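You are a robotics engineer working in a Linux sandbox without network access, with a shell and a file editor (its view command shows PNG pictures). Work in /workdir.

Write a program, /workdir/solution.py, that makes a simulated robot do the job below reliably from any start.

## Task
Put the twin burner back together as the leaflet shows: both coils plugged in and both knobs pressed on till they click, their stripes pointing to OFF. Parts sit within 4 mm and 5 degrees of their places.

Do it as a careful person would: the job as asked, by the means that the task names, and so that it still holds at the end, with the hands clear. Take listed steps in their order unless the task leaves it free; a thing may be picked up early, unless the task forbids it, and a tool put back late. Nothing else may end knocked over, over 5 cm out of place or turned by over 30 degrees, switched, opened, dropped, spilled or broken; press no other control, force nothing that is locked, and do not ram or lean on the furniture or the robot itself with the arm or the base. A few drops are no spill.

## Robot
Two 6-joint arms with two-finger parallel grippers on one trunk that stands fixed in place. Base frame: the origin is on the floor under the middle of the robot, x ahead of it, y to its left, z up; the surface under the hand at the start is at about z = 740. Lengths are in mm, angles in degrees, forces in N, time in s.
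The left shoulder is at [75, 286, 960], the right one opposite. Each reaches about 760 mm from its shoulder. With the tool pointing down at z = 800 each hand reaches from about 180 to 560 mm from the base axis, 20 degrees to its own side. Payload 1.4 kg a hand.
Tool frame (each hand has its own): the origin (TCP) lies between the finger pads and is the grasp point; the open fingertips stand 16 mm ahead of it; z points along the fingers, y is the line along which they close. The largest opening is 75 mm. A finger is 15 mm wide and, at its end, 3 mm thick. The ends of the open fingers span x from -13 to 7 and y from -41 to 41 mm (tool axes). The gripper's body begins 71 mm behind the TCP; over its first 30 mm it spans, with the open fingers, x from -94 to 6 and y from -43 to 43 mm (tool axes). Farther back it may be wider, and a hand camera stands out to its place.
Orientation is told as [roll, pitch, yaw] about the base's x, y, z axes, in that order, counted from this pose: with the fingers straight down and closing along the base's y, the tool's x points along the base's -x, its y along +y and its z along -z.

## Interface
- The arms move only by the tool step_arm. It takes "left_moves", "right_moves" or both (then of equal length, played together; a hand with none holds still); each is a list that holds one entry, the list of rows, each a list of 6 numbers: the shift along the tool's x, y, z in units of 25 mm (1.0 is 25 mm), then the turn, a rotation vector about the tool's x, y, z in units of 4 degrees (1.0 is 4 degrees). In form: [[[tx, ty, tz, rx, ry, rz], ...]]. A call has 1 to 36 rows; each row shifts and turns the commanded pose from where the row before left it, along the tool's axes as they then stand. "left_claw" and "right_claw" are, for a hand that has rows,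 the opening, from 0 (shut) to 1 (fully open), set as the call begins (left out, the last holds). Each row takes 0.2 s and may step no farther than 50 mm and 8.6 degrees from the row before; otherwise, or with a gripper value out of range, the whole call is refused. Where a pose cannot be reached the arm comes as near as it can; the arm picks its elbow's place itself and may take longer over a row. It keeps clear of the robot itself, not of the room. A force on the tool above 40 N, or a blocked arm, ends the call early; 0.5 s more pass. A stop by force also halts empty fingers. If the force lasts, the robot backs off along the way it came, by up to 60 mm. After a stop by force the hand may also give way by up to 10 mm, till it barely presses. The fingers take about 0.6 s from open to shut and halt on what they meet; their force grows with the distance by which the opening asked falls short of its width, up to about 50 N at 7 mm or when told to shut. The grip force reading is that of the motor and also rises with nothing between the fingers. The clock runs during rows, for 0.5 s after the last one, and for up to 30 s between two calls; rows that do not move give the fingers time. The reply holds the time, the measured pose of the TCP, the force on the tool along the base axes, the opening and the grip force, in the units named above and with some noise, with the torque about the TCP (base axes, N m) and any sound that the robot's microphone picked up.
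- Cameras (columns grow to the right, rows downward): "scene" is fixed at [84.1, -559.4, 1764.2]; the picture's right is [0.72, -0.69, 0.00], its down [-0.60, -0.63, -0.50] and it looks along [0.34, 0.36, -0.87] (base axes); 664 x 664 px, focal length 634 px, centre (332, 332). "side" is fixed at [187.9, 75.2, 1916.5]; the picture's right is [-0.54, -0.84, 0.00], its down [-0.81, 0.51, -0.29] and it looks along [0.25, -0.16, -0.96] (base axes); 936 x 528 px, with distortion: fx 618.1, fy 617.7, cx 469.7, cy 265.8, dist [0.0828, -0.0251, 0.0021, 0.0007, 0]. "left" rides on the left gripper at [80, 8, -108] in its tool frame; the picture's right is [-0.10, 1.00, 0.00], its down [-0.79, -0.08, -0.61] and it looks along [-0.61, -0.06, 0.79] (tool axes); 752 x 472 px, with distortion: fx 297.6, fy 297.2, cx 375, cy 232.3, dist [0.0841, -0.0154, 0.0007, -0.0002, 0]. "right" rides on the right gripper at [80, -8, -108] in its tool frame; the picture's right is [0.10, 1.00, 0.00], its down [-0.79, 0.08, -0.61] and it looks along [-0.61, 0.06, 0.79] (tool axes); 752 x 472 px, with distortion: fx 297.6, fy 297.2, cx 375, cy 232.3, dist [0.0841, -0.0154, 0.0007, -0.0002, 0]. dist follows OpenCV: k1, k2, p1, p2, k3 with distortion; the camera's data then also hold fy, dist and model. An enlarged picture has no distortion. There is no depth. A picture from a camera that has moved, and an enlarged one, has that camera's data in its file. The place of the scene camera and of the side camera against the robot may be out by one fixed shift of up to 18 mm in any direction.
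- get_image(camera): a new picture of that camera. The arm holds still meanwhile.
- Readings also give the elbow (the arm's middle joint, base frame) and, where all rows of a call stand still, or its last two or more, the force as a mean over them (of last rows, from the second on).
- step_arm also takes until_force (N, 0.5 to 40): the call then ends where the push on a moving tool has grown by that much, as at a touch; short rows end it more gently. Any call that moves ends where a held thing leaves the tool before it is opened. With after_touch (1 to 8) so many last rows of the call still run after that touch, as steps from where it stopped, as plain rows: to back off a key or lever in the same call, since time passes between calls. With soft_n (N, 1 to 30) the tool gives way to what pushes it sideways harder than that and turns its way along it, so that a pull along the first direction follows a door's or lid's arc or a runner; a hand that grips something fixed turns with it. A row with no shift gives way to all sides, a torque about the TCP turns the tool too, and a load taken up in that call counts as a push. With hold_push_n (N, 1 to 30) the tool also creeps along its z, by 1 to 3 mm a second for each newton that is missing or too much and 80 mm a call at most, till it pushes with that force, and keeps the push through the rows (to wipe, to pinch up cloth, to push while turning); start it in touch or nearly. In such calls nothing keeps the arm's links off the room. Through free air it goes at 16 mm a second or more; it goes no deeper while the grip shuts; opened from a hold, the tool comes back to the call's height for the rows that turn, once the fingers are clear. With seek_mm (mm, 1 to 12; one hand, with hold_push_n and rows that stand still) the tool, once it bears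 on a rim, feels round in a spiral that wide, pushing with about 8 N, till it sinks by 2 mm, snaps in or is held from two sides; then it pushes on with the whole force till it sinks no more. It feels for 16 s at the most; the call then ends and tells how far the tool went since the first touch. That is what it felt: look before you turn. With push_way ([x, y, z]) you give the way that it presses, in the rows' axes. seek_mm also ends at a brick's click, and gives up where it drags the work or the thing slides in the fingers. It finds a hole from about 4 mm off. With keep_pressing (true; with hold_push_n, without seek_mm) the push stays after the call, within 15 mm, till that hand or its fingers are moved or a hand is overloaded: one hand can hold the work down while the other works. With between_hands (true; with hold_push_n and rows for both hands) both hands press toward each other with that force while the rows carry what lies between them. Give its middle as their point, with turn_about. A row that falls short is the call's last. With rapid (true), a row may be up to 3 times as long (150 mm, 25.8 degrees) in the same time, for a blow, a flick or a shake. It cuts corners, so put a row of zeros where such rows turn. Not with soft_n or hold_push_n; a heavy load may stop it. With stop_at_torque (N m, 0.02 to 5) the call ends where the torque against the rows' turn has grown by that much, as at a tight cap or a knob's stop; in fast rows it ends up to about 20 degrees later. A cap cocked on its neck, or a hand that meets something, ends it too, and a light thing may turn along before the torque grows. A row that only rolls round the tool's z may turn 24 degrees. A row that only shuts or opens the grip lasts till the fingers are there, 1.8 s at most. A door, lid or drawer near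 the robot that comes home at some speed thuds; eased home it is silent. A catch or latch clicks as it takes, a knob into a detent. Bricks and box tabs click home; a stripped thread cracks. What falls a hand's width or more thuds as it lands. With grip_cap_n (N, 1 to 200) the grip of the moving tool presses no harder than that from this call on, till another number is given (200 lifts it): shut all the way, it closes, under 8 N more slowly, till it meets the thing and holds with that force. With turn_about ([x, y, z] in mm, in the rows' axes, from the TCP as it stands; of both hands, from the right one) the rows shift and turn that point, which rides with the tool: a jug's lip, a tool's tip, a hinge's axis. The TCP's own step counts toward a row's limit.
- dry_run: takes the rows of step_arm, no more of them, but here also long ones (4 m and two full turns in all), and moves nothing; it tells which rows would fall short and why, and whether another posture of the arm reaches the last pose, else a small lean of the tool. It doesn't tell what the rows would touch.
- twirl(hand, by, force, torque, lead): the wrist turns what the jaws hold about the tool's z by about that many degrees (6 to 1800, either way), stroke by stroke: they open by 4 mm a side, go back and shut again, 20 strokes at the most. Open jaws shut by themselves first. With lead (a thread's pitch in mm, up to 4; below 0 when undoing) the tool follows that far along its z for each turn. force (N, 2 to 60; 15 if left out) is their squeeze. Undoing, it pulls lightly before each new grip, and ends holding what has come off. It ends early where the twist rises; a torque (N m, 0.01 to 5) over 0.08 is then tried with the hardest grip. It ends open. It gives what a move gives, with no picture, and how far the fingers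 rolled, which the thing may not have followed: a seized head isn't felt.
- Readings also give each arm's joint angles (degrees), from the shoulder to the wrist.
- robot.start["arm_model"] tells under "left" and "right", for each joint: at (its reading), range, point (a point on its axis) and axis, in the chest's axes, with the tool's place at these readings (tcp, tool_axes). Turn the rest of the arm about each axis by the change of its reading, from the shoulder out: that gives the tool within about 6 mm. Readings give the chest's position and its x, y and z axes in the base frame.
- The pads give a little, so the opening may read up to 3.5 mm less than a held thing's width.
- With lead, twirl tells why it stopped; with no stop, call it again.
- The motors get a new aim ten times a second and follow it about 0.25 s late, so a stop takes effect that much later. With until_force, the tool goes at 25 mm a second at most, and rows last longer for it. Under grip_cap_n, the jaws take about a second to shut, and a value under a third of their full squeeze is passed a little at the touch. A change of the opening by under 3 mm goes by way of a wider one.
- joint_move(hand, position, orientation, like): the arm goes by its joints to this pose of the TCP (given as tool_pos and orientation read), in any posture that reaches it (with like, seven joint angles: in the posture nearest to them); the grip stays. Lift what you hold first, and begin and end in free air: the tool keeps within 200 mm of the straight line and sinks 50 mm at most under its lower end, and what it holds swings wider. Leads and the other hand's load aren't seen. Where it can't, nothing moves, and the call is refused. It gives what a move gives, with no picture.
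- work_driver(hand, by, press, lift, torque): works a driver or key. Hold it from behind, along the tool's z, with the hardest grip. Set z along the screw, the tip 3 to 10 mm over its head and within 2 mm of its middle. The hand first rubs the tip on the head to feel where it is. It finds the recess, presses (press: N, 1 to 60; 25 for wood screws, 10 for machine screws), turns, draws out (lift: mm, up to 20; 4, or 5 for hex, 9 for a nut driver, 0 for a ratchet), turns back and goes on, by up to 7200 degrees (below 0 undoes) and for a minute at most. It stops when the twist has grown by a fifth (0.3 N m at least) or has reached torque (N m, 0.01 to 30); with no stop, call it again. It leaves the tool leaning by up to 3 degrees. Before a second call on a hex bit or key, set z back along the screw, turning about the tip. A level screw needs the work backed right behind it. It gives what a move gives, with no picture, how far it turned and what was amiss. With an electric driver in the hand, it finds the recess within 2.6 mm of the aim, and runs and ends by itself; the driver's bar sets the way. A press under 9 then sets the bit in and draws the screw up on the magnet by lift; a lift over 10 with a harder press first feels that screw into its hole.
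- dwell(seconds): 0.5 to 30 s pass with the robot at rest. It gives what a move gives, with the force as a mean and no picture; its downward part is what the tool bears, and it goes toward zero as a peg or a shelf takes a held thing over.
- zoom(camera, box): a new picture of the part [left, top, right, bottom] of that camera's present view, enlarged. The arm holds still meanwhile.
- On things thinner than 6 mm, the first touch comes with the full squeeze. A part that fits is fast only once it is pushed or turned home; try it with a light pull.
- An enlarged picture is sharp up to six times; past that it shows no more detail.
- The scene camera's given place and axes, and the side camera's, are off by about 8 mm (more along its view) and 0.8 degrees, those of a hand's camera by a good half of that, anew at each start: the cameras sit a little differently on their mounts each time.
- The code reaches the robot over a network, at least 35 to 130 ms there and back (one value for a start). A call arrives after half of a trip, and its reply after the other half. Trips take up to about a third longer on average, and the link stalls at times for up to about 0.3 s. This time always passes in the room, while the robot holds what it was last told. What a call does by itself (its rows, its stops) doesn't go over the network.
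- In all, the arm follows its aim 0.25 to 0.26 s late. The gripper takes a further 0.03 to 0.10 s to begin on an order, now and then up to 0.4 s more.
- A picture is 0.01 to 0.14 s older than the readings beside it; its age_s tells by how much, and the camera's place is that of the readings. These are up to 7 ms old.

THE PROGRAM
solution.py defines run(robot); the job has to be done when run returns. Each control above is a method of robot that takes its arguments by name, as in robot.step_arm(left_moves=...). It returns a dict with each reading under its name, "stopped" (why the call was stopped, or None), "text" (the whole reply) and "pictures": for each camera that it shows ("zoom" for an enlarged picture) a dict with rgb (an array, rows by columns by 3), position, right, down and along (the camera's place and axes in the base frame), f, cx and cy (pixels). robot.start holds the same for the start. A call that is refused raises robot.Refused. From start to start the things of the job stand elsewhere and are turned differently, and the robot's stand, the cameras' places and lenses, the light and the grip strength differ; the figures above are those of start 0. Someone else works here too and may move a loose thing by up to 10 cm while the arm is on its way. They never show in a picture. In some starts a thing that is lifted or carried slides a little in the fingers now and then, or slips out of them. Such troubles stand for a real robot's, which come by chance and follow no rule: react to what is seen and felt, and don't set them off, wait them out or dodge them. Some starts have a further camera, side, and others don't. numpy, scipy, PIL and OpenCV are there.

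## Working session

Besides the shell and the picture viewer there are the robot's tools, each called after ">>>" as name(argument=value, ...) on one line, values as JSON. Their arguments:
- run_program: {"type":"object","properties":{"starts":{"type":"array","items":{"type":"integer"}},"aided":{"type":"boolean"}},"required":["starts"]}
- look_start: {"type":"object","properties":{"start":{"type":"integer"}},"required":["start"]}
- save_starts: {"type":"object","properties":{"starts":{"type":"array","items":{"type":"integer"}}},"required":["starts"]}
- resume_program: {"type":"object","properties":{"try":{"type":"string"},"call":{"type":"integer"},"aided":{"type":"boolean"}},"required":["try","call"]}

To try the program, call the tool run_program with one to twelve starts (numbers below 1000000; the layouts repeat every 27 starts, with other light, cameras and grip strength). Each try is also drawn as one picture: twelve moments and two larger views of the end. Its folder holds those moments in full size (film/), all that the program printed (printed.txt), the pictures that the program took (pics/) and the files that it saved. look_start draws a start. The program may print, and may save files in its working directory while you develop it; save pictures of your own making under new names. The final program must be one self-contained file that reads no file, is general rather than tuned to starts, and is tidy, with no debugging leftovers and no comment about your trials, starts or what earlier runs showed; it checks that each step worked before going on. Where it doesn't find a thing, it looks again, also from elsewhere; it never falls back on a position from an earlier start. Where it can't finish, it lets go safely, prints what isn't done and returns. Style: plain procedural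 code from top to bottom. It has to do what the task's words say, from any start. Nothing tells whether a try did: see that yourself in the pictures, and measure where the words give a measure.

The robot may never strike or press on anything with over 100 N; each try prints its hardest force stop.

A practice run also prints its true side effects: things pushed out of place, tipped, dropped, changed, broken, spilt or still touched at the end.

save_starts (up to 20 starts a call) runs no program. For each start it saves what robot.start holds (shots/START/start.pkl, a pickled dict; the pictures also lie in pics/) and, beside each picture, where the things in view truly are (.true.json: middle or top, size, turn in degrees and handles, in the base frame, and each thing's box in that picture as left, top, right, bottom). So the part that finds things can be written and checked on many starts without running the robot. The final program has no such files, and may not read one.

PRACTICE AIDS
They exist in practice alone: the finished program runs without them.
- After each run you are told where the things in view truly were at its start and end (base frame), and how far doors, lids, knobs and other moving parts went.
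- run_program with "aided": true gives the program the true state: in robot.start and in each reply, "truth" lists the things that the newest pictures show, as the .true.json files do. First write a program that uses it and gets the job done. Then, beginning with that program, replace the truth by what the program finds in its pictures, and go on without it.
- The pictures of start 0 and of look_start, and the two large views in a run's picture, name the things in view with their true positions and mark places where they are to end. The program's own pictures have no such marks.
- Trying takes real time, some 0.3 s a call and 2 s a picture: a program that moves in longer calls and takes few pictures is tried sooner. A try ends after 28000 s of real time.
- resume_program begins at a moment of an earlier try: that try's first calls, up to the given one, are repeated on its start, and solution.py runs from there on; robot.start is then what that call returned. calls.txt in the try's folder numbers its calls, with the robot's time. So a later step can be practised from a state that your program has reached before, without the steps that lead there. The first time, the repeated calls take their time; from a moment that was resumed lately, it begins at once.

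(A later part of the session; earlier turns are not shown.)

```bash
cd /workdir/dev; wc -l p[0-9]_*.py; cat p1_core.py
```

```text
  370 p1_core.py
  405 p2_see.py
  109 p3_cal.py
  124 p4_find.py
  232 p5_hand.py
  238 p6_job.py
 1478 total
"""Puts the twin burner together: drip bowls, trim rings, coils, knobs.

Things are found and measured by fitting their edges in the hand cameras' pictures.
Poses are 4 x 4 matrices in the robot's base frame, in mm.
"""
import itertools

import cv2
import numpy as np

TABLE, BOARD, DECK = 740.0, 748.0, 797.5
HANDS = ('left', 'right')


class Failure(Exception):
    """A step did not work."""


# ---------------------------------------------------------------- geometry

def unit(v):
    v = np.asarray(v, float)
    return v / (np.linalg.norm(v, axis=-1, keepdims=True) + 1e-12)


def frame(R=np.eye(3), p=(0, 0, 0)):
    T = np.eye(4)
    T[:3, :3], T[:3, 3] = R, p
    return T


def inverse(T):
    return frame(T[:3, :3].T, -T[:3, :3].T @ T[:3, 3])


def apply(T, P):
    return np.asarray(P, float) @ T[:3, :3].T + T[:3, 3]


def turn(v):
    return cv2.Rodrigues(np.array(v, float))[0]


def turn_vector(R):
    v = np.array([R[2, 1] - R[1, 2], R[0, 2] - R[2, 0], R[1, 0] - R[0, 1]]) / 2
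    sin, cos = np.linalg.norm(v), (np.trace(R) - 1) / 2
    return v * np.arctan2(sin, cos) / max(sin, 1e-12) if cos > -0.9 else cv2.Rodrigues(R)[0].ravel()


def squared_up(columns):
    u, _, vt = np.linalg.svd(np.array(columns, float).T)
    return u @ vt


def spin(yaw):
    return turn([0, 0, np.radians(yaw)])


def pointing(yaw, lean=0.0, roll=0.0):
    """Tool axes: fingers down, then leaning away from the hand's camera, which looks along yaw."""
    return spin(yaw) @ turn([0, -np.radians(lean), 0]) @ turn([np.radians(roll), 0, 0]) @ np.diag([-1.0, 1.0, -1.0])


def yaw_of(T):
    return np.degrees(np.arctan2(T[1, 0], T[0, 0]))


def tilt_of(T):
    return np.degrees(np.arccos(np.clip(T[2, 2], -1, 1)))


def wrap(angle):
    return (angle + 180) % 360 - 180


def shifted(T, by):
    return frame(T[:3, :3], T[:3, 3] + by)


def nudged(T, x, pivot):
    R = turn(np.radians(x[3:6]))
    return frame(R, pivot - R @ pivot + x[:3]) @ T


def gap(A, B):
    """Shift (mm) and turn (degrees) that lead from pose A to pose B."""
    return np.r_[B[:3, 3] - A[:3, 3], np.degrees(turn_vector(B[:3, :3] @ A[:3, :3].T))]


def between(A, B, share):
    return nudged(A, gap(A, B) * share, A[:3, 3])


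def least_squares(residuals, x, rounds=6):
    """Gauss-Newton steps in which residuals far over 2 count less."""
    for _ in range(rounds):
        r = residuals(x)
        J = np.stack([(residuals(x + 0.01 * d) - r) / 0.01 for d in np.eye(len(x))], 1)
        w = 1 / np.sqrt(1 + (r / 2) ** 2)
        x = x - np.linalg.solve(J.T @ (J * w[:, None]), J.T @ (w * r))
    return x


# ---------------------------------------------------------------- the arms

JOINTS = [0, 1, 3, 4, 5, 6]
SLACK = np.radians([0.4, 0.55, 0.5, 1.05, 0.95, 0.78])     # how far friction lets each unloaded joint trail its aim
STIFFNESS = np.array([80, 80, 80, 11, 11, 11.0])           # N m per radian
STRAIGHT = np.radians(18)                                  # the elbow's reading with the arm stretched out
LEAST_STEP = np.radians(0.3)                               # a joint that breaks loose goes at least so far
WEIGHT = dict(bowl=1.6, ring=1.0, coil=2.9, knob=0.1)


def read_pose(reply, hand):
    roll, pitch, yaw = reply[hand + '_orientation']
    return frame(pointing(yaw, -pitch, roll), reply[hand + '_tool_pos'])


def camera_pose(picture):
    return frame(squared_up([picture['right'], picture['down'], picture['along']]), picture['position'])


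def make_arm(robot, hand):
    model, picture = robot.start['arm_model'][hand], robot.start['pictures'][hand]
    chest = np.array(robot.start['chest position'], float)
    mount = inverse(read_pose(robot.start, hand)) @ camera_pose(picture)
    arm = dict(robot=robot, hand=hand, side=1 if hand == 'left' else -1,
               at=np.radians(model['at'])[JOINTS], range=np.radians(model['range'])[JOINTS],
               points=np.array(model['point'])[JOINTS] + chest, axes=unit(model['axis'])[JOINTS],
               tool=frame(squared_up(model['tool_axes']), model['tcp'] + chest),
               offset=np.zeros(6), sag=np.zeros(6),
               told_mount=mount, seen_mount=mount, mount=mount, lens=make_lens(picture), learnt=np.zeros((2, 6)),
               aim_known=True, load=None, snapped=False)
    arm['range'][2, 0] = STRAIGHT
    take_readings(arm, robot.start)
    arm['aim'] = arm['q']
    return arm


def make_arms(robot):
    arms = [make_arm(robot, hand) for hand in HANDS]
    arms[0]['other'], arms[1]['other'] = arms[1], arms[0]
    return arms


def chain(arm, q):
    """The tool's pose and the joints' axes and points at these angles."""
    R, p, axes, points = np.eye(3), np.zeros(3), [], []
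    for axis, point, angle in zip(arm['axes'], arm['points'], q - arm['at']):
        axes.append(R @ axis)
        points.append(R @ point + p)
        R = R @ turn(axis * angle)
        p = points[-1] - R @ point
    return frame(R, p) @ arm['tool'], np.array(axes), np.array(points)


def torques(axes, points, weight, place, borne_by=6):
    lever = (place - points) / 1000
    return weight * (lever[:, 0] * axes[:, 1] - lever[:, 1] * axes[:, 0]) * (np.arange(6) < borne_by)


def own_torques(T, axes, points):
    """What the arm's own weight puts on each joint."""
    return torques(axes, points, 13, points[2], 2) + torques(axes, points, 10, points[3], 3) + torques(axes, points, 10, apply(T, [-44, 0, -110]))


def true_chain(arm, q):
    """The same as the arm truly stands: each joint is off by a fixed angle and sags under its load."""
    return chain(arm, q + arm['offset'] + arm['sag'] * own_torques(*chain(arm, q)))


def leads(arm, q):
    """How far each joint's aim must lie from it to turn it down (first row) or up, against friction and the load."""
    T, axes, points = chain(arm, q)
    load = torques(axes, points, WEIGHT[arm['load']], apply(T, arm['held'][:3, 3])) if arm['load'] else 0
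    friction = SLACK + 0.15 * np.abs(own_torques(T, axes, points) + load) / STIFFNESS
    return np.array([-friction, friction]) - load / STIFFNESS + arm['learnt']


def tool_pose(arm, q=None):
    return true_chain(arm, arm['q'] if q is None else q)[0]


def jacobian(axes, points, at):
    return np.vstack([np.cross(axes, at - points).T, np.degrees(axes.T)])


def solve(arm, goal, q, kinematics=true_chain):
    """Joint readings near q that put the tool at the goal, or as near as it gets, and how far they miss it."""
    weight, low, high = np.array([1, 1, 1, 3, 3, 3.0]), np.minimum(arm['range'][:, 0], q), np.maximum(arm['range'][:, 1], q)
    for _ in range(25):
        T, axes, points = kinematics(arm, q)
        error = gap(T, goal) * weight
        if np.abs(error).max() < 0.01:
            break
        J = jacobian(axes, points, T[:3, 3]) * weight[:, None]
        step = np.linalg.solve(J.T @ J + 9 * np.eye(6), J.T @ error)
        J = J * ~((q <= low) & (step < 0) | (q >= high) & (step > 0))
        step = np.linalg.solve(J.T @ J + 9 * np.eye(6), J.T @ error)
        q = np.clip(q + step * min(1, 0.5 / (np.abs(step).max() + 1e-9)), low, high)
    return q, np.abs(error).max()


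def bearing(arm, p):
    d = np.asarray(p)[:2] - arm['points'][0, :2]
    return np.degrees(np.arctan2(d[1], d[0]))


def distance(arm, p):
    return np.linalg.norm(np.asarray(p)[:2] - arm['points'][0, :2])


def posture(arm, goal, margin=5.0):
    """Joint readings for a tool pose, or None if it lies out of easy reach."""
    home, q, wrist = arm['tool'], arm['at'].copy(), apply(goal, [-44, 0, -150])
    if np.hypot(distance(arm, wrist), wrist[2] - arm['points'][1, 2]) > 630:
        return None
    swing = wrap(bearing(arm, apply(goal, [-44, 0, -200])) - bearing(arm, apply(home, [-44, 0, -200])))
    twist = wrap(np.degrees(np.arctan2(-goal[0, 1], goal[1, 1]) - np.arctan2(-home[0, 1], home[1, 1])) - swing)
    q[[0, 5]] += np.radians([swing, twist]) * np.sign(arm['axes'][[0, 5], 2])
    q[5] = np.radians(wrap(np.degrees(q[5])))
    q, miss = solve(arm, goal, np.clip(q, *arm['range'].T))
    room = np.degrees(np.minimum(q - arm['range'][:, 0], arm['range'][:, 1] - q))
    return q if miss < 0.3 and room.min() > margin and room[2] > margin + 5 else None


def take_readings(arm, reply):
    """Joint angles that agree with both the joints' readings and the finer reading of the tool's pose."""
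    hand = arm['hand']
    q = np.radians(reply[hand + '_joint angles'])[JOINTS]
    T, axes, points = chain(arm, q)
    J = jacobian(axes, points, T[:3, 3])
    arm['q'] = q + np.linalg.solve(J.T @ J + 700 * np.eye(6), J.T @ gap(T, read_pose(reply, hand)))
    arm['width'], arm['reply'] = reply[hand + '_width'], reply
    arm['snapped'] |= any(sound in str(reply.get('heard')) for sound in ('snap', 'click'))


def rows_between(A, B):
    size = gap(A, B)
    count = int(max(np.linalg.norm(size[:3]) / 48, np.linalg.norm(size[3:]) / 8.3)) + 1
    poses = [between(A, B, k / count) for k in range(count + 1)]
    steps = [inverse(a) @ b for a, b in zip(poses, poses[1:])]
    return [np.r_[T[:3, 3] / 25, np.degrees(turn_vector(T[:3, :3])) / 4].tolist() for T in steps]


def send(arm, rows, opening=None, **options):
    if opening is not None:
        options[arm['hand'] + '_claw'] = float(np.clip(opening / 75, 0, 1))
    reply = arm['robot'].step_arm(**{arm['hand'] + '_moves': [rows]}, **options)
    for each in (arm, arm['other']):
        take_readings(each, reply)
        if 'commanded pose is now the measured' in reply['text']:
            each['aim'], each['aim_known'] = each['q'], 'force' not in reply['stopped']
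    if 'out of reach' in reply['text']:
        arm['aim'], arm['aim_known'], reply['stopped'] = arm['q'], False, 'out of reach'
    return reply


def aim_at(arm, aim, **options):
    rows, arm['aim'] = rows_between(chain(arm, arm['aim'])[0], chain(arm, aim)[0]), aim
    return send(arm, rows + [[0.0] * 6] * 2, **options)


def relax(arm):
    """Takes away whatever push the arm exerts."""
    return aim_at(arm, arm['q'] + leads(arm, arm['q']).mean(0))


def checked(reply):
    if reply['stopped']:
        raise Failure('a move was cut short: %s' % reply['stopped'])
    return reply


def reset_aim(arm):
    """In free air: makes the present pose the commanded one."""
    hand, reply = arm['hand'], arm['reply']
    arm['aim'], arm['aim_known'] = arm['q'], True
    take_readings(arm, arm['robot'].joint_move(hand=hand, position=reply[hand + '_tool_pos'], orientation=reply[hand + '_orientation'],
                                               like=reply[hand + '_joint angles']))


def play(arm, path, still=2, opening=None, free=True, **options):
    """Runs through a list of joint readings, aiming ahead of each joint by what friction holds it back."""
    before = at = arm['q']
    rows, way = [], np.zeros(6, int)
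    for q in path:
        moves = np.abs(q - at) > np.radians(0.08)
        way = np.where(moves, q > at, way)
        aim = np.where(moves, q + leads(arm, q)[way, range(6)], arm['aim'])
        aim = np.clip(aim, arm['range'][:, 0] + 0.005, arm['range'][:, 1] - 0.005)
        rows += rows_between(chain(arm, arm['aim'])[0], chain(arm, aim)[0])
        arm['aim'], at = aim, np.where(moves, q, at)
    rows += [[0.0] * 6] * still
    for k in range(0, len(rows), 36):
        reply = send(arm, rows[k:k + 36], opening if k == 0 else None, **options)
        if reply['stopped']:
            return reply
    if free:
        learn_lead(arm, before, at, way)
    return reply


def learn_lead(arm, before, wanted, way):
    trail, lead, learnt = arm['aim'] - arm['q'], leads(arm, arm['q']), arm['learnt']
    learnt += 0.7 * (trail - np.clip(trail, lead[0] - 2 * LEAST_STEP, lead[1] + 2 * LEAST_STEP))
    for j, surprise in enumerate(trail - leads(arm, arm['q'])[way, range(6)]):
        slow = LEAST_STEP * 0.9 < abs(wanted[j] - before[j]) < np.radians(8)
        if slow and (abs(arm['q'][j] - before[j]) > np.radians(0.1) or (surprise > 0) == way[j]):
            learnt[:, j] += 0.2 * surprise
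            learnt[way[j], j] += 0.35 * surprise
    np.clip(learnt, -np.radians(1.2), np.radians(1.2), out=learnt)


def eased(count):
    s = np.arange(1, count + 1) / count
    return (s + s * s * (3 - 2 * s) * 2) / 3


def glide(arm, goal, step=12.0, **options):
    """Moves the tool in a straight line."""
    start, q, path = tool_pose(arm), arm['q'], []
    size = gap(start, goal)
    for share in eased(int(max(np.linalg.norm(size[:3]) / step, np.linalg.norm(size[3:]) / 4)) + 1):
        q = solve(arm, between(start, goal, share), q)[0]
        path.append(q)
    return play(arm, path, **options)


def swing(arm, q_goal, floor=0.0, **options):
    """Moves by the joints, with the tool's height changing evenly and not under the floor."""
    q_start, path = arm['q'], []
    z_start, z_goal = tool_pose(arm)[2, 3], tool_pose(arm, q_goal)[2, 3]
    poses = [tool_pose(arm, q_start + (q_goal - q_start) * s) for s in np.linspace(0, 1, 7)]
    steps = np.array([gap(a, b) for a, b in zip(poses, poses[1:])])
    count = int(max(np.linalg.norm(steps[:, :3], axis=1).sum() / 33, np.linalg.norm(steps[:, 3:], axis=1).sum() / 6)) + 2
    for share in eased(count)[:-1]:
        q = q_start + (q_goal - q_start) * share
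        T = tool_pose(arm, q)
        T[2, 3] = max(z_start + (z_goal - z_start) * share, floor)
        path.append(solve(arm, T, q)[0])
    return play(arm, path + [q_goal], **options)


def miss_of(arm, goal, point, weight):
    return gap(tool_pose(arm) @ frame(p=point), goal @ frame(p=point)) * weight


def settle(arm, goal, point, weight, within, tries):
    """Brings a point of the tool to its goal by steps of the few joints that serve best."""
    for _ in range(tries):
        error = miss_of(arm, goal, point, weight)
        if np.linalg.norm(error) < within:
            break
        T, axes, points = true_chain(arm, arm['q'])
        J = jacobian(axes, points, apply(T, point)) * np.array(weight)[:, None]
        best, least = None, 0.9 * error @ error
        for used in map(np.array, itertools.product((0, 1), repeat=6)):
            step = np.linalg.solve((J * used).T @ (J * used) + 100 * np.eye(6), (J * used).T @ error)
            step = used * np.sign(step) * np.maximum(np.abs(step), LEAST_STEP)
            cost = np.sum((error - J @ step) ** 2) + np.sum((J * used * np.radians(0.1)) ** 2)
            if cost < least:
                best, least = step, cost
        if best is None:
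            break
        checked(play(arm, [arm['q'] + best]))


def set_opening(arm, opening, rows=4, **options):
    return send(arm, [[0.0] * 6] * rows, opening, **options)
```

```bash
cd /workdir/dev; cat p2_see.py p3_cal.py
```

```text
# ---------------------------------------------------------------- pictures

def make_lens(picture):
    return dict(f=np.array([picture['f'], picture.get('fy', picture['f'])]), dist=picture.get('dist'),
                centre=np.array([picture['cx'], picture['cy']]) - 0.5, size=picture['rgb'].shape[1::-1])


def project(view, P):
    X = (np.asarray(P, float) - view['pose'][:3, 3]) @ view['pose'][:3, :3]
    u = X[..., :2] / np.maximum(X[..., 2:], 1e-3)
    if view['dist'] is not None:
        k1, k2, p1, p2, _ = view['dist']
        x, y = u[..., 0], u[..., 1]
        r2 = np.minimum(x * x + y * y, 3.0)
        k = 1 + r2 * (k1 + r2 * k2)
        u = np.stack([x * k + 2 * p1 * x * y + p2 * (r2 + 2 * x * x), y * k + p1 * (r2 + 2 * y * y) + 2 * p2 * x * y], -1)
    return np.clip(u * view['f'] + view['centre'], -1e5, 1e5)


def sample(image, u, mode=cv2.INTER_LINEAR):
    return cv2.remap(image, u[..., 0].astype(np.float32), u[..., 1].astype(np.float32), mode)


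def is_free(view, u):
    return sample(view['free'], u if u.ndim == 3 else u[:, None], cv2.INTER_NEAREST).reshape(u.shape[:-1]) > 0


def without(view, T, solids, margin=1.0):
    """The view with the places blanked that these convex solids hide."""
    hidden = np.zeros_like(view['free'])
    for solid in solids:
        P = apply(T, solid)
        depth = apply(inverse(view['pose']), P)[:, 2] - 10
        front, back = P[depth > 0], P[depth <= 0]
        share = depth[depth > 0, None] / (depth[depth > 0, None] - depth[depth <= 0])
        P = np.vstack([front, (front[:, None] + share[..., None] * (back - front[:, None])).reshape(-1, 3)])
        if len(P):
            cv2.fillConvexPoly(hidden, cv2.convexHull(project(view, P).astype(np.int32)), 1)
    pixels = int(margin * view['f'][0] / 140)
    return dict(view, free=view['free'] & (1 - cv2.dilate(hidden, np.ones((2 * pixels + 1,) * 2, np.uint8))))


def gripper_solids(width):
    tip = [[4, 0, 16], [4, 3, 16], [-9, 0, 16], [-9, 3, 16], [4, 7, -6], [7, 10, -22], [7, 0, -22], [-42, 0, -22]]
    root = [[7, 10, -22], [7, 0, -22], [-42, 0, -22], [-85, 0, -58], [7, 0, -58], [7, 25, -52], [7, 25, -62], [-20, 25, -62]]
    body = list(itertools.product((7, -85), (-44, 44), (-61, -80)))
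    return [np.add(part, [0, width / 2, 0]) * [1, side, 1] for part in (tip, root) for side in (1, -1)] + [body]


def make_view(arm, picture):
    q = solve(arm, camera_pose(picture) @ inverse(arm['told_mount']), arm['q'], chain)[0]
    tool = tool_pose(arm, q)
    view = dict(make_lens(picture), q=q, tool=tool, pose=tool @ arm['mount'],
                rgb=cv2.GaussianBlur(picture['rgb'].astype(np.float32), (0, 0), 0.7),
                free=np.ones(picture['rgb'].shape[:2], np.uint8))
    return without(view, tool, gripper_solids(arm['width']))


def look(arm):
    return make_view(arm, arm['robot'].get_image(camera=arm['hand'])['pictures'][arm['hand']])


def look_closely(arm, points):
    """An enlarged picture of the part of the view that holds these points."""
    size = np.array(arm['lens']['size'], float)
    u = np.clip(project(dict(arm['lens'], pose=tool_pose(arm) @ arm['mount']), points), 0, size)
    half = size * np.clip(np.max(np.ptp(u, axis=0) / size) / 2, 1 / 10, 0.49)
    middle = np.clip((u.min(0) + u.max(0)) / 2, half, size - half)
    box = np.r_[middle - half, middle + half].astype(int).tolist()
    return make_view(arm, arm['robot'].zoom(camera=arm['hand'], box=box)['pictures']['zoom'])


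def from_above(view, middle, half, mm=2.0):
    """The view redrawn as if the camera, where it stands, looked straight down on a level patch."""
    eye, size = view['pose'][:3, 3], (np.array(half[::-1]) * 2 / mm).astype(int)
    columns, rows = np.meshgrid(np.arange(size[0]) - size[0] / 2, np.arange(size[1]) - size[1] / 2)
    P = np.array(middle) - np.stack([rows * mm, columns * mm, 0 * rows], -1)
    u, X = project(view, P), apply(inverse(view['pose']), P)
    return dict(pose=frame(np.array([[0, -1, 0], [-1, 0, 0], [0, 0, -1]]), eye), f=np.full(2, (eye[2] - middle[2]) / mm), dist=None,
                centre=size / 2 + (np.array(middle) - eye)[1::-1] / mm, rgb=sample(view['rgb'], u),
                free=(is_free(view, u) & (X[..., 2] > 0.5 * np.linalg.norm(X, axis=-1))).astype(np.uint8))


# ---------------------------------------------------------------- edge models
# An edge is a row: point, direction, side, kind. Its kind tells what rises towards that side:
# anything either way, the brightest colour channel, the dimmest one, or the saturation.

ANY, BRIGHT, PALE, VIVID = range(4)
UP = np.array([0.0, 0.0, 1.0])


def shades(rgb):
    most, least = np.maximum(np.maximum(rgb[..., 0], rgb[..., 1]), rgb[..., 2]), np.minimum(np.minimum(rgb[..., 0], rgb[..., 1]), rgb[..., 2])
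    return most, least, 200 * (most - least) / (most + 20)


def edges(P, along, side, kind):
    return np.c_[P, np.broadcast_to(along, P.shape), np.broadcast_to(side, P.shape), np.full(len(P), kind)]


def rays(count):
    angle = np.arange(count) * 2 * np.pi / count
    return np.c_[np.cos(angle), np.sin(angle), np.zeros(count)]


def circle(centre, radius, sign, kind, count=72):
    out = rays(count)
    return edges(centre + radius * out, np.cross(UP, out), sign * out, kind)


def segment(a, b, side, kind, count):
    a, b = np.array(a, float), np.array(b, float)
    return edges(a + (b - a) * ((np.arange(count) + 0.5) / count)[:, None], unit(b - a), side, kind)


def tube(E, radius, eye, kind):
    """The two outlines of a dark tube around a line of edges."""
    across = unit(np.cross(E[:, 3:6], E[:, :3] - eye))
    return np.vstack([edges(E[:, :3] + s * radius * across, E[:, 3:6], s * across, kind) for s in (1, -1)])


def rod(a, b, radius, eye, kind, count):
    return tube(segment(a, b, 0, kind, count), radius, eye, kind)


def drum(*profile):
    return np.vstack([rays(32) * radius + UP * height for radius, height in profile])


def brick(xs, ys, zs):
    return np.array(list(itertools.product(xs, ys, zs)), float)


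def flattened(P, eye):
    ahead = unit(-eye)
    right = unit(np.cross(ahead, [0.31, 0.95, 0.02]))
    X = (P - eye) @ np.array([right, np.cross(ahead, right), ahead]).T
    return (X[:, :2] / X[:, 2:] * np.linalg.norm(eye)).astype(np.float32)


def clear_of(E, solids, eye, margin=0.4):
    """Those edges that are seen beside the solids, not before or behind them."""
    u = flattened(E[:, :3], eye)
    keep = np.ones(len(E), bool)
    for solid in solids:
        hull = cv2.convexHull(flattened(solid, eye))[:, 0]
        out = unit(np.roll(hull, -1, 0) - hull) @ [[0, -1], [1, 0]]
        keep &= np.max(np.sum((u[:, None] - hull) * out, 2), 1) > margin
    return E[keep]


def outline(solid, eye, kind, count):
    flat = flattened(solid, eye)
    order = cv2.convexHull(flat, returnPoints=False)[:, 0]
    after = np.roll(order, -1)
    length = np.linalg.norm(flat[after] - flat[order], axis=1)
    way = (np.arange(count) + 0.5) / count * length.sum()
    k = np.searchsorted(np.cumsum(length), way)
    along = solid[after[k]] - solid[order[k]]
    P = solid[after[k]] - along * ((np.cumsum(length)[k] - way) / length[k])[:, None]
    side = unit(np.cross(along, P - eye))
    return edges(P, unit(along), side * np.sign(np.sum(side * (P - solid.mean(0)), 1))[:, None], kind)


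def finger_edges(width):
    z = [15.3, 10, 2, -6, -14, -22, -30]
    outer = np.c_[[4, 3.7, 3.85, 3.65, 5.6, 6.5, 6.7], [2.84, 3.97, 5.27, 6.83, 7.2, 9.5, 12.75], z]
    inner = np.c_[[-9, -13.8, -20.4, -27.5, -34.6, -41.3, -48.5], [0.1, 0.1, 0.05, 0.5, 1, 1.4, 2], z]
    tip = np.array([[4, 0.5, 16], [4, 1.9, 16]])
    E = []
    for s in (1, -1):
        for line, side in ((outer, [0, s, 0]), (inner, [0, -s, 0]), (tip, UP)):
            line = (line + [0, width / 2, 0]) * [1, s, 1]
            E += [segment(a, b, side, BRIGHT, 6) for a, b in zip(line, line[1:])]
    return np.vstack(E)


# The burner's frame: on the deck, midway between the wells, x towards the terminal blocks and OFF.
# The parts' frames: in the middle of their undersides, x towards the prongs or the stripe.
BASE = dict(well_y=100.8, well_r=69.3, stem_x=-88.6, stem_y=31.3, stem_r=2.95, stem_h=13.0, block_x=99.2, block_d=21.4,
            block_w=22.0, block_h=21.7, hole_y=12.0, hole_z=15.5, hole_w=2.9, hole_h=2.7, near=-121.0, far=122.3, end=195.0)
BOWL = dict(r=77.5, rim_z=22.0, h=23.0, lip=66.4, lip_z=21.9, hole=19.9, hole_z=1.3)
RING = dict(r=86.0, top_r=82.9, h=8.0, inner=67.9)
COIL = dict(r0=33.2, pitch=11.75, tube=3.7, z=11.2, hub_r=13.0, hub_h=13.6, leg_r=80.5, leg_h=6.9, leg_w=1.25,
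            plate_x0=86.0, plate_x1=96.0, plate_w=15.6, plate_h=10.5, lead_y=12.0, lead_z=7.3, lead_r=3.0, prong_r=1.5, tip=112.0)
KNOB = dict(r=17.0, rim=7.0, top_r=15.6, skirt=8.8, long=16.1, thick=5.9, h=22.2, round=1.7, stripe0=1.9, stripe1=14.6, stripe_w=1.55)


def block_edges(side):
    d = BASE
    x, y, w, h = d['block_x'], side * d['well_y'], d['block_w'], d['block_h']
    E = [segment([x + depth, y - w + 1, h], [x + depth, y + w - 1, h], UP, ANY, 12) for depth in (0, d['block_d'])]
    for s in (1, -1):
        E.append(segment([x, y + s * w, 2], [x, y + s * w, h - 1], [0, s, 0], ANY, 6))
        E.append(segment([x + 1, y + s * w, h], [x + d['block_d'] - 1, y + s * w, h], [0, s, 0], ANY, 6))
        hole = np.array([x, y + s * d['hole_y'], d['hole_z']])
        for out, along, size in ((np.array([0, 1, 0]), UP, d['hole_w']), (UP, np.array([0, 1, 0]), d['hole_h'])):
            E += [segment(hole + k * size * out - 1.8 * along, hole + k * size * out + 1.8 * along, k * out, BRIGHT, 3) for k in (1, -1)]
    return np.vstack(E)


def stem_edges(side, eye, count=6):
    foot = np.array([BASE['stem_x'], side * BASE['stem_y'], 0])
    return rod(foot + 1.5 * UP, foot + 10 * UP, BASE['stem_r'], eye, PALE, count)


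def deck_edges(eye):
    near, far, end, E = BASE['near'] + 3, BASE['far'] - 3, BASE['end'] - 3, []
    for a, b, out in (([near, -185], [near, 185], [-1, 0, 0]), ([far, -70], [far, 70], [1, 0, 0]),
                      ([-115, end], [115, end], [0, 1, 0]), ([-115, -end], [115, -end], [0, -1, 0])):
        if (eye - np.r_[a, 0]) @ out < -8:
            sides = rod(np.r_[a, -3], np.r_[b, -3], 3, eye, PALE, 30)
            E.append(sides[sides[:, 6:9] @ (out + UP) > 0] * [1, 1, 1, 1, 1, 1, -1, -1, -1, 1])
    return np.vstack(E)


def base_edges(eye, wells=(1, -1), stems=(1, -1)):
    return np.vstack([deck_edges(eye), block_edges(1), block_edges(-1)] + [stem_edges(s, eye) for s in stems]
                     + [circle([0, s * BASE['well_y'], 0], BASE['well_r'], 1, BRIGHT) for s in wells])


def bowl_edges(eye, kind=VIVID):
    d = BOWL
    return np.vstack([circle(UP * d['rim_z'], d['r'], 1, kind), circle(UP * d['lip_z'], d['lip'], 1, ANY, 24),
                      circle(UP * d['hole_z'], d['hole'], -1, kind, 36)])


def ring_edges(eye, kind=VIVID):
    d = RING
    return np.vstack([circle(UP * d['h'], d['top_r'], 1, kind), circle(UP * d['h'], d['inner'], -1, kind)])


def coil_solids():
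    d = COIL
    return [drum((d['hub_r'], 0), (d['hub_r'], d['hub_h'])), brick((d['plate_x0'], d['plate_x1']), (d['plate_w'], -d['plate_w']), (4, d['plate_h']))]


def coil_edges(eye, kind=VIVID):
    d = COIL
    angle = np.radians(np.arange(28, 1050, 7.5))
    out = np.c_[np.cos(angle), np.sin(angle), 0 * angle]
    radius = d['r0'] + d['pitch'] * angle[:, None] / 2 / np.pi
    spiral = edges(out * radius + UP * d['z'], np.cross(UP, out) + out * d['pitch'] / 2 / np.pi / radius, 0, kind)
    outer, inner = np.split(tube(spiral, d['tube'], eye, kind), 2)
    if outer[0, 6:9] @ out[0] < 0:
        outer, inner = inner, outer
    apart = d['pitch'] * np.sum(outer[:, 6:9] * out, 1) > 2 * d['tube'] + 1.5
    E = [outer[apart | (angle > angle[-1] - 2 * np.pi)], inner[apart | (angle < angle[0] + 2 * np.pi)]]
    steel = kind if kind == VIVID else ANY
    E.append(circle(UP * d['hub_h'], d['hub_r'], 1, steel, 24))
    for along in rays(6)[1::2]:
        for across in (np.cross(UP, along), np.cross(along, UP)):
            top = UP * d['leg_h'] + across * d['leg_w']
            E += [segment(top + a * along, top + b * along, across, steel, 3) for a, b in ((17, 26), (73, d['leg_r'] - 1))]
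    x0, x1, w, h = d['plate_x0'], d['plate_x1'], d['plate_w'], d['plate_h']
    E += [segment([x, -8, h], [x, 8, h], [s, 0, 0], steel, 6) for x, s in ((x0, -1), (x1, 1))]
    for s in (1, -1):
        lead = np.array([0, s * d['lead_y'], d['lead_z']])
        E.append(segment([x0, s * w, h], [x1, s * w, h], [0, s, 0], steel, 4))
        E.append(rod(lead + [77, 0, 0], lead + [x0 - 2, 0, 0], d['lead_r'], eye, kind, 3))
        prong = rod(lead + [x1 + 1, 0, 0], lead + [d['tip'] - 4, 0, 0], d['prong_r'], eye, steel, 4)
        E.append(clear_of(prong, coil_solids()[1:], eye))
    return np.vstack(E)


def knob_solids():
    d = KNOB
    long, thick, h, r = d['long'], d['thick'], d['h'], d['round']
    fin = [brick((a, -a), (b, -b), (d['skirt'], top)) for a, b, top in ((long, thick - r, h - r), (long - r, thick, h - r), (long - r, thick - r, h))]
    return [drum((d['r'], 0), (d['r'], d['rim']), (d['top_r'], d['skirt'])), np.vstack(fin)]


def stripe_edges():
    a, b, w, h = KNOB['stripe0'], KNOB['stripe1'], KNOB['stripe_w'], KNOB['h']
    return np.vstack([segment([a, s * w, h], [b, s * w, h], [0, -s, 0], PALE, 8) for s in (1, -1)]
                     + [segment([x, -w * 0.8, h], [x, w * 0.8, h], [s, 0, 0], PALE, 3) for x, s in ((a, 1), (b, -1))])


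def knob_edges(eye, kind=VIVID):
    """On coloured ground a knob is a dark shape; over the white deck its walls mirror the light and stand out from its top."""
    d, (skirt, fin) = KNOB, knob_solids()
    dark = BRIGHT if kind == VIVID else ANY
    E = [clear_of(outline(skirt, eye, dark, 64), [fin], eye), clear_of(outline(fin, eye, dark, 56), [skirt], eye), stripe_edges()]
    if kind != VIVID:
        rim = circle(UP * d['rim'], d['r'], 1, BRIGHT, 64)
        E.append(rim[np.sum(rim[:, 6:8] * unit(eye - rim[:, :3])[:, :2], 1) > 0.2])
        for s in (1, -1):
            if s * unit(eye)[0] > 0.3:
                E += [segment([s * (d['long'] - 1), y, 11], [s * (d['long'] - 1), y, 19], [0, y, 0], ANY, 5) for y in (-5.6, 5.6)]
                E.append(segment([s * d['long'], -4, d['skirt']], [s * d['long'], 4, d['skirt']], UP, ANY, 5))
    return np.vstack(E)


EDGES = dict(bowl=bowl_edges, ring=ring_edges, coil=coil_edges, knob=knob_edges)


# ---------------------------------------------------------------- fitting models to pictures

def edge_pixels(view, T, E):
    P = apply(T, E[:, :3])
    u = project(view, P)
    along = unit(project(view, P + 0.1 * E[:, 3:6] @ T[:3, :3].T) - u)
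    normal = np.c_[-along[:, 1], along[:, 0]]
    side = project(view, P + 0.1 * E[:, 6:9] @ T[:3, :3].T) - u
    return u, normal * np.where(np.sum(normal * side, 1) < 0, -1, 1)[:, None]


def edge_candidates(view, u, normal, kind, reach):
    """For each model edge: how far off the three best picture edges lie across it, and their strength."""
    steps = np.arange(-int(reach) - 3, int(reach) + 4)
    at = u[:, None] + steps[None, :, None] * normal[:, None]
    profile = sum(sample(view['rgb'], at + k * normal[:, None, ::-1] * [-1, 1]) for k in (-1.5, 0, 1.5)) / 3
    rise = lambda p: (p[:, 2:] - p[:, :-2]) / 2
    layers = shades(profile)
    slope = np.choose(kind[:, None].astype(int), [np.sqrt(np.mean(rise(profile) ** 2, 2))] + [rise(layer) for layer in layers])
    free = is_free(view, at)
    a, b, c = slope[:, :-2], slope[:, 1:-1], slope[:, 2:]
    strength = b / np.where(kind[:, None] == VIVID, 1.3, np.sqrt(0.1 + layers[0][:, 2:-2] / 120))
    strength *= (b > a) & (b >= c) & (strength > 1.5) & free[:, :-4] & free[:, 4:]
    offset = steps[2:-2] + 0.5 * (a - c) / np.minimum(a - 2 * b + c, -1e-6)
    offset += (kind[:, None] == VIVID) * 0.6 * np.log((layers[0][:, 4:] + 20) / (layers[0][:, :-4] + 20))    # blur spreads the brighter side's colour
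    best = np.argsort(-strength, 1)[:, :3]
    strength = np.take_along_axis(strength, best, 1)
    strength[strength < 0.25 * strength[:, :1]] = 0
    return np.where(strength > 0, np.take_along_axis(offset, best, 1), 1e3), strength


def fit(model, views, guess, spread, reaches=(12, 6, 3), pivot=(0, 0, 0), start=None):
    """Refines a pose, known within spread (mm and degrees), till the model's edges lie on the pictures' edges."""
    pivot, prior = apply(guess, pivot), np.diag(1 / np.square(np.array(spread, float)))
    x = np.zeros(6) if start is None else gap(frame(guess[:3, :3], pivot), frame(start[:3, :3], apply(start @ inverse(guess), pivot)))
    for reach in reaches:
        T, found = nudged(guess, x, pivot), []
        for view in views:
            E = model(apply(inverse(T), view['pose'][:3, 3]))
            E = E[is_free(view, project(view, apply(T, E[:, :3])))]
            if len(E):
                u, normal = edge_pixels(view, T, E)
                J = [np.sum(normal * (project(view, apply(nudged(guess, x + d, pivot), E[:, :3])) - u), 1) for d in 0.01 * np.eye(6)]
                found.append((np.stack(J, 1) / 0.01, *edge_candidates(view, u, normal, E[:, 9], reach)))
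        if not found:
            return dict(pose=T, share=0.0, count=0, info=prior)
        J, offsets, strength = (np.vstack(part) for part in zip(*found))
        step, rows = np.zeros(6), range(len(J))
        for scale in np.geomspace(max(reach * 0.6, 1), max(reach * 0.2, 0.7), 8):
            weight = np.minimum(strength / 8, 1) / (1 + ((offsets - (J @ step)[:, None]) / scale) ** 2) ** 2
            offset, weight = offsets[rows, weight.argmax(1)], weight.max(1) / (4 * scale ** 2)
            info = J.T @ (J * weight[:, None]) + prior
            step = np.linalg.solve(info, J.T @ (weight * offset) - prior @ x)
        x = x + step
    hit = np.abs(offset - J @ step) < max(1.2, reach * 0.4)
    return dict(pose=nudged(guess, x, pivot), share=hit.mean(), count=int(hit.sum()), info=info)


def slope_maps(rgb, free, blur):
    """For each kind of edge and 16 directions: how well each pixel shows such an edge."""
    most, least, vivid = shades(rgb)
    inside = cv2.erode(free, np.ones((3, 3), np.uint8), iterations=int(blur) + 1)
    maps = {}
    for kind, layer in ((BRIGHT, 9.2 * most ** 0.6), (PALE, 9.2 * least ** 0.6), (VIVID, vivid)):
        layer = cv2.GaussianBlur(layer, (0, 0), blur)
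        gx, gy = (cv2.Sobel(layer, cv2.CV_32F, 1 - k, k) * inside * blur / 3.2 for k in (0, 1))
        size = np.hypot(gx, gy) + 1e-3
        for k, (x, y, _) in enumerate(rays(16)[:8].astype(np.float32)):
            cos = (gx * x + gy * y) / size
            maps[kind, k] = cos * cos * cos * size / (size + 18)
            maps[kind, k + 8] = -maps[kind, k]
    for k in range(8):
        maps[ANY, k] = maps[ANY, k + 8] = np.maximum(np.abs(maps[BRIGHT, k]), np.abs(maps[PALE, k])) - 0.15 * inside
    return maps


def match(maps, u, normal, kind, span):
    """The mean support for edges at pixels u under every shift of up to span (columns, rows)."""
    height, width = maps[ANY, 0].shape
    score = np.zeros((2 * span[1] + 1, 2 * span[0] + 1), np.float32)
    way = np.round(np.arctan2(normal[:, 1], normal[:, 0]) * 8 / np.pi).astype(int) % 16
    for (x, y), k, w in zip(np.round(u).astype(int) - span, kind.astype(int), way):
        part = maps[k, w][max(y, 0):max(y + len(score), 0), max(x, 0):max(x + score.shape[1], 0)]
        score[max(-y, 0):max(-y, 0) + part.shape[0], max(-x, 0):max(-x, 0) + part.shape[1]] += part
    return score / max(len(u), 1)


def peaks(score, count, apart):
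    score, found = score.copy(), []
    for _ in range(count):
        _, value, _, at = cv2.minMaxLoc(score)
        found.append((value, np.array(at) - np.array(score.shape[::-1]) // 2))
        cv2.circle(score, at, int(apart), -1, -1)
    return found


def snap(model, view, guesses, span, count=1, blur=2.0, maps=None, apart=10):
    """Slides guessed poses across the picture by up to span mm; gives the best (score, pose) pairs."""
    maps, found = maps or slope_maps(view['rgb'], view['free'], blur), []
    eye = view['pose'][:3, 3]
    for T in guesses:
        E = model(apply(inverse(T), eye))
        u, normal = edge_pixels(view, T, E)
        scale = apply(inverse(view['pose']), T[:3, 3])[2] / view['f']
        for value, at in peaks(match(maps, u, normal, E[:, 9], np.minimum(span / scale, 400).astype(int)), count, apart):
            found.append((value, shifted(T, view['pose'][:3, :2] @ (at * scale))))
    return sorted(found, key=lambda pair: -pair[0])[:count]


# ---------------------------------------------------------------- learning where the cameras and the arms truly are

LOOSE = (30, 30, 30, 5, 5, 5)
CALIBRATION_POSES = [(-55, 60, 190, -25, 0), (-70, -20, 130, -5, -4), (60, 130, 140, -125, -4), (-60, 240, 150, -30, -4), (-70, 90, 125, -40, 25),
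                     (170, 190, 130, -105, 0), (-10, 110, 160, -70, -4), (-50, 130, 180, 5, 0), (0, 200, 170, -85, 0)]


def viewpoint(arm, target, away, twist=0.0, lean=-15, off=20.0):
    """The most upright posture from which the camera sees the target, off degrees from the fingers' way."""
    for lean in range(lean, 50, 4):
        R = pointing(bearing(arm, target) + twist * arm['side'], lean)
        ray = R @ [-np.sin(np.radians(off)), 0, np.cos(np.radians(off))]
        T = frame(R, np.array(target) - ray * away - R @ arm['mount'][:3, 3])
        q = posture(arm, T) if T[0, 3] > 190 and T[2, 3] > 850 else None
        if q is not None:
            return q
    return None


def parking(arm):
    return frame(pointing(20 * arm['side']), [290, 400 * arm['side'], 960])


def park(arm):
    swing(arm, posture(arm, parking(arm)), still=0)


def measure_mount(arm, views):
    """Finds the camera's true place on the hand from the outline of the open fingers."""
    rgb = np.max([view['rgb'] for view in views], 0)
    view = dict(arm['lens'], pose=arm['told_mount'], rgb=255 * (rgb / 255) ** 0.55, free=np.ones(rgb.shape[:2], np.uint8))
    model, eye = (lambda _: finger_edges(75)), arm['told_mount'][:3, 3]
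    guesses = [frame(p=arm['told_mount'][:3, 2] * depth) for depth in range(-14, 15, 2)]
    found = fit(model, [view], np.eye(4), (6, 6, 6, 0.4, 0.4, 0.4), (4, 3, 2, 2), eye, snap(model, view, guesses, 9, blur=1.2)[0][1])
    if found['share'] > 0.6:
        arm['mount'] = arm['seen_mount'] = inverse(found['pose']) @ arm['told_mount']
    return found['share'] > 0.6


def discover_base(view):
    """Finds the burner, by its two wells, in a view whose pose is only roughly known."""
    middle = np.array([380.0, 0, DECK])
    well = lambda _: circle([0, 0, 0], BASE['well_r'], 1, BRIGHT)
    wells = []
    for _, T in snap(well, from_above(view, middle, (330, 450)), [frame(p=middle + dz * UP) for dz in (-25, 0, 25)], 450, 12, 2.5):
        found = fit(well, [view], T, (20, 20, 20, 2, 2, 0.01), (8, 5, 3))
        if found['share'] > 0.4 and all(np.linalg.norm(found['pose'][:2, 3] - other[:2]) > 40 for other in wells):
            wells.append(found['pose'][:3, 3])
    fits = [fit(base_edges, [view], frame(spin(np.degrees(np.arctan2(b[0] - a[0], a[1] - b[1]))), (a + b) / 2), LOOSE, (12, 8, 5, 3, 2))
            for a, b in itertools.permutations(wells, 2) if abs(np.linalg.norm(a - b) - 2 * BASE['well_y']) < 30]
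    return max(fits, key=lambda found: found['share'], default=dict(share=0.0))


def sight_base(view, guess):
    found = dict(share=0.0)
    if guess is not None:
        guesses = [nudged(guess, [0, 0, dz, 0, 0, yaw], guess[:3, 3]) for dz in (-12, 0, 12) for yaw in (-4, 0, 4)]
        start = snap(base_edges, from_above(view, guess[:3, 3], (230, 290)), guesses, 60)[0][1]
        found = fit(base_edges, [view], start, LOOSE, (12, 8, 5, 3, 2))
    return found if found['share'] > 0.7 else discover_base(view)


def fit_arms(arms, sightings, base):
    """Sets the joints' offsets and sags so that all sightings of the burner agree; gives the burner's pose."""
    prior = np.r_[[2.5, 2.5, 2.5, 2.5, 2.5, 4], [0.15, 0.2, 0.6], [0.5] * 3, [0.25] * 3]

    def residuals(x):
        for arm, own in zip(arms, x[3:].reshape(len(arms), -1)):
            arm['offset'], arm['sag'] = np.radians(own[:6]), np.radians(np.r_[0, own[6:9] + [0.05, 0.2, 0.6], 0, 0])
            arm['mount'] = nudged(arm['seen_mount'], own[9:], np.zeros(3))
        pose = frame(spin(x[2]), [x[0], x[1], DECK])
        return np.concatenate([weight @ gap(pose, tool_pose(arm, q) @ arm['mount'] @ seen) for arm, q, seen, weight in sightings]
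                              + [x[3:] / np.tile(prior, len(arms))])

    x = least_squares(residuals, np.r_[base[:2, 3], yaw_of(base), np.zeros(len(prior) * len(arms))], 5)
    residuals(x)
    return frame(spin(x[2]), [x[0], x[1], DECK])


def calibrate(cell):
    """Each hand looks at the burner from several sides; that shows where it stands and how each arm errs."""
    arms, sightings, base = cell['arms'], [], None
    for arm in arms:
        park(arm)
    for arm in arms:
        views, count, knows_mount = [], 0, False
        for x, y, z, yaw, lean in CALIBRATION_POSES:
            middle = np.array([350, 0, DECK]) if base is None else base[:3, 3]
            place = middle + [x, y * arm['side'], z]
            postures = (posture(arm, frame(pointing(yaw * arm['side'], lean + more), place)) for more in range(0, 20, 4))
            q = next((q for q in postures if q is not None), None)
            if q is None or (count >= 6 and knows_mount):
                continue
            swing(arm, q, still=3, opening=75)
            views.append(look(arm))
            found = sight_base(views[-1], base)
            if found['share'] > 0.6:
                doubt = 4 * np.linalg.inv(found['info']) + np.diag(np.square([0.7, 0.7, 0.7, 0.15, 0.15, 0.15]))
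                sightings.append((arm, views[-1]['q'], inverse(views[-1]['pose']) @ found['pose'], np.linalg.inv(np.linalg.cholesky(doubt))))
                count += 1
            knows_mount = measure_mount(arm, views) or knows_mount
            if sightings:
                base = fit_arms(arms, sightings, found['pose'] if base is None else base)
        park(arm)
        if count < 3 or not knows_mount:
            raise Failure('the %s hand did not see the burner well enough' % arm['hand'])
    cell['base'] = base
```

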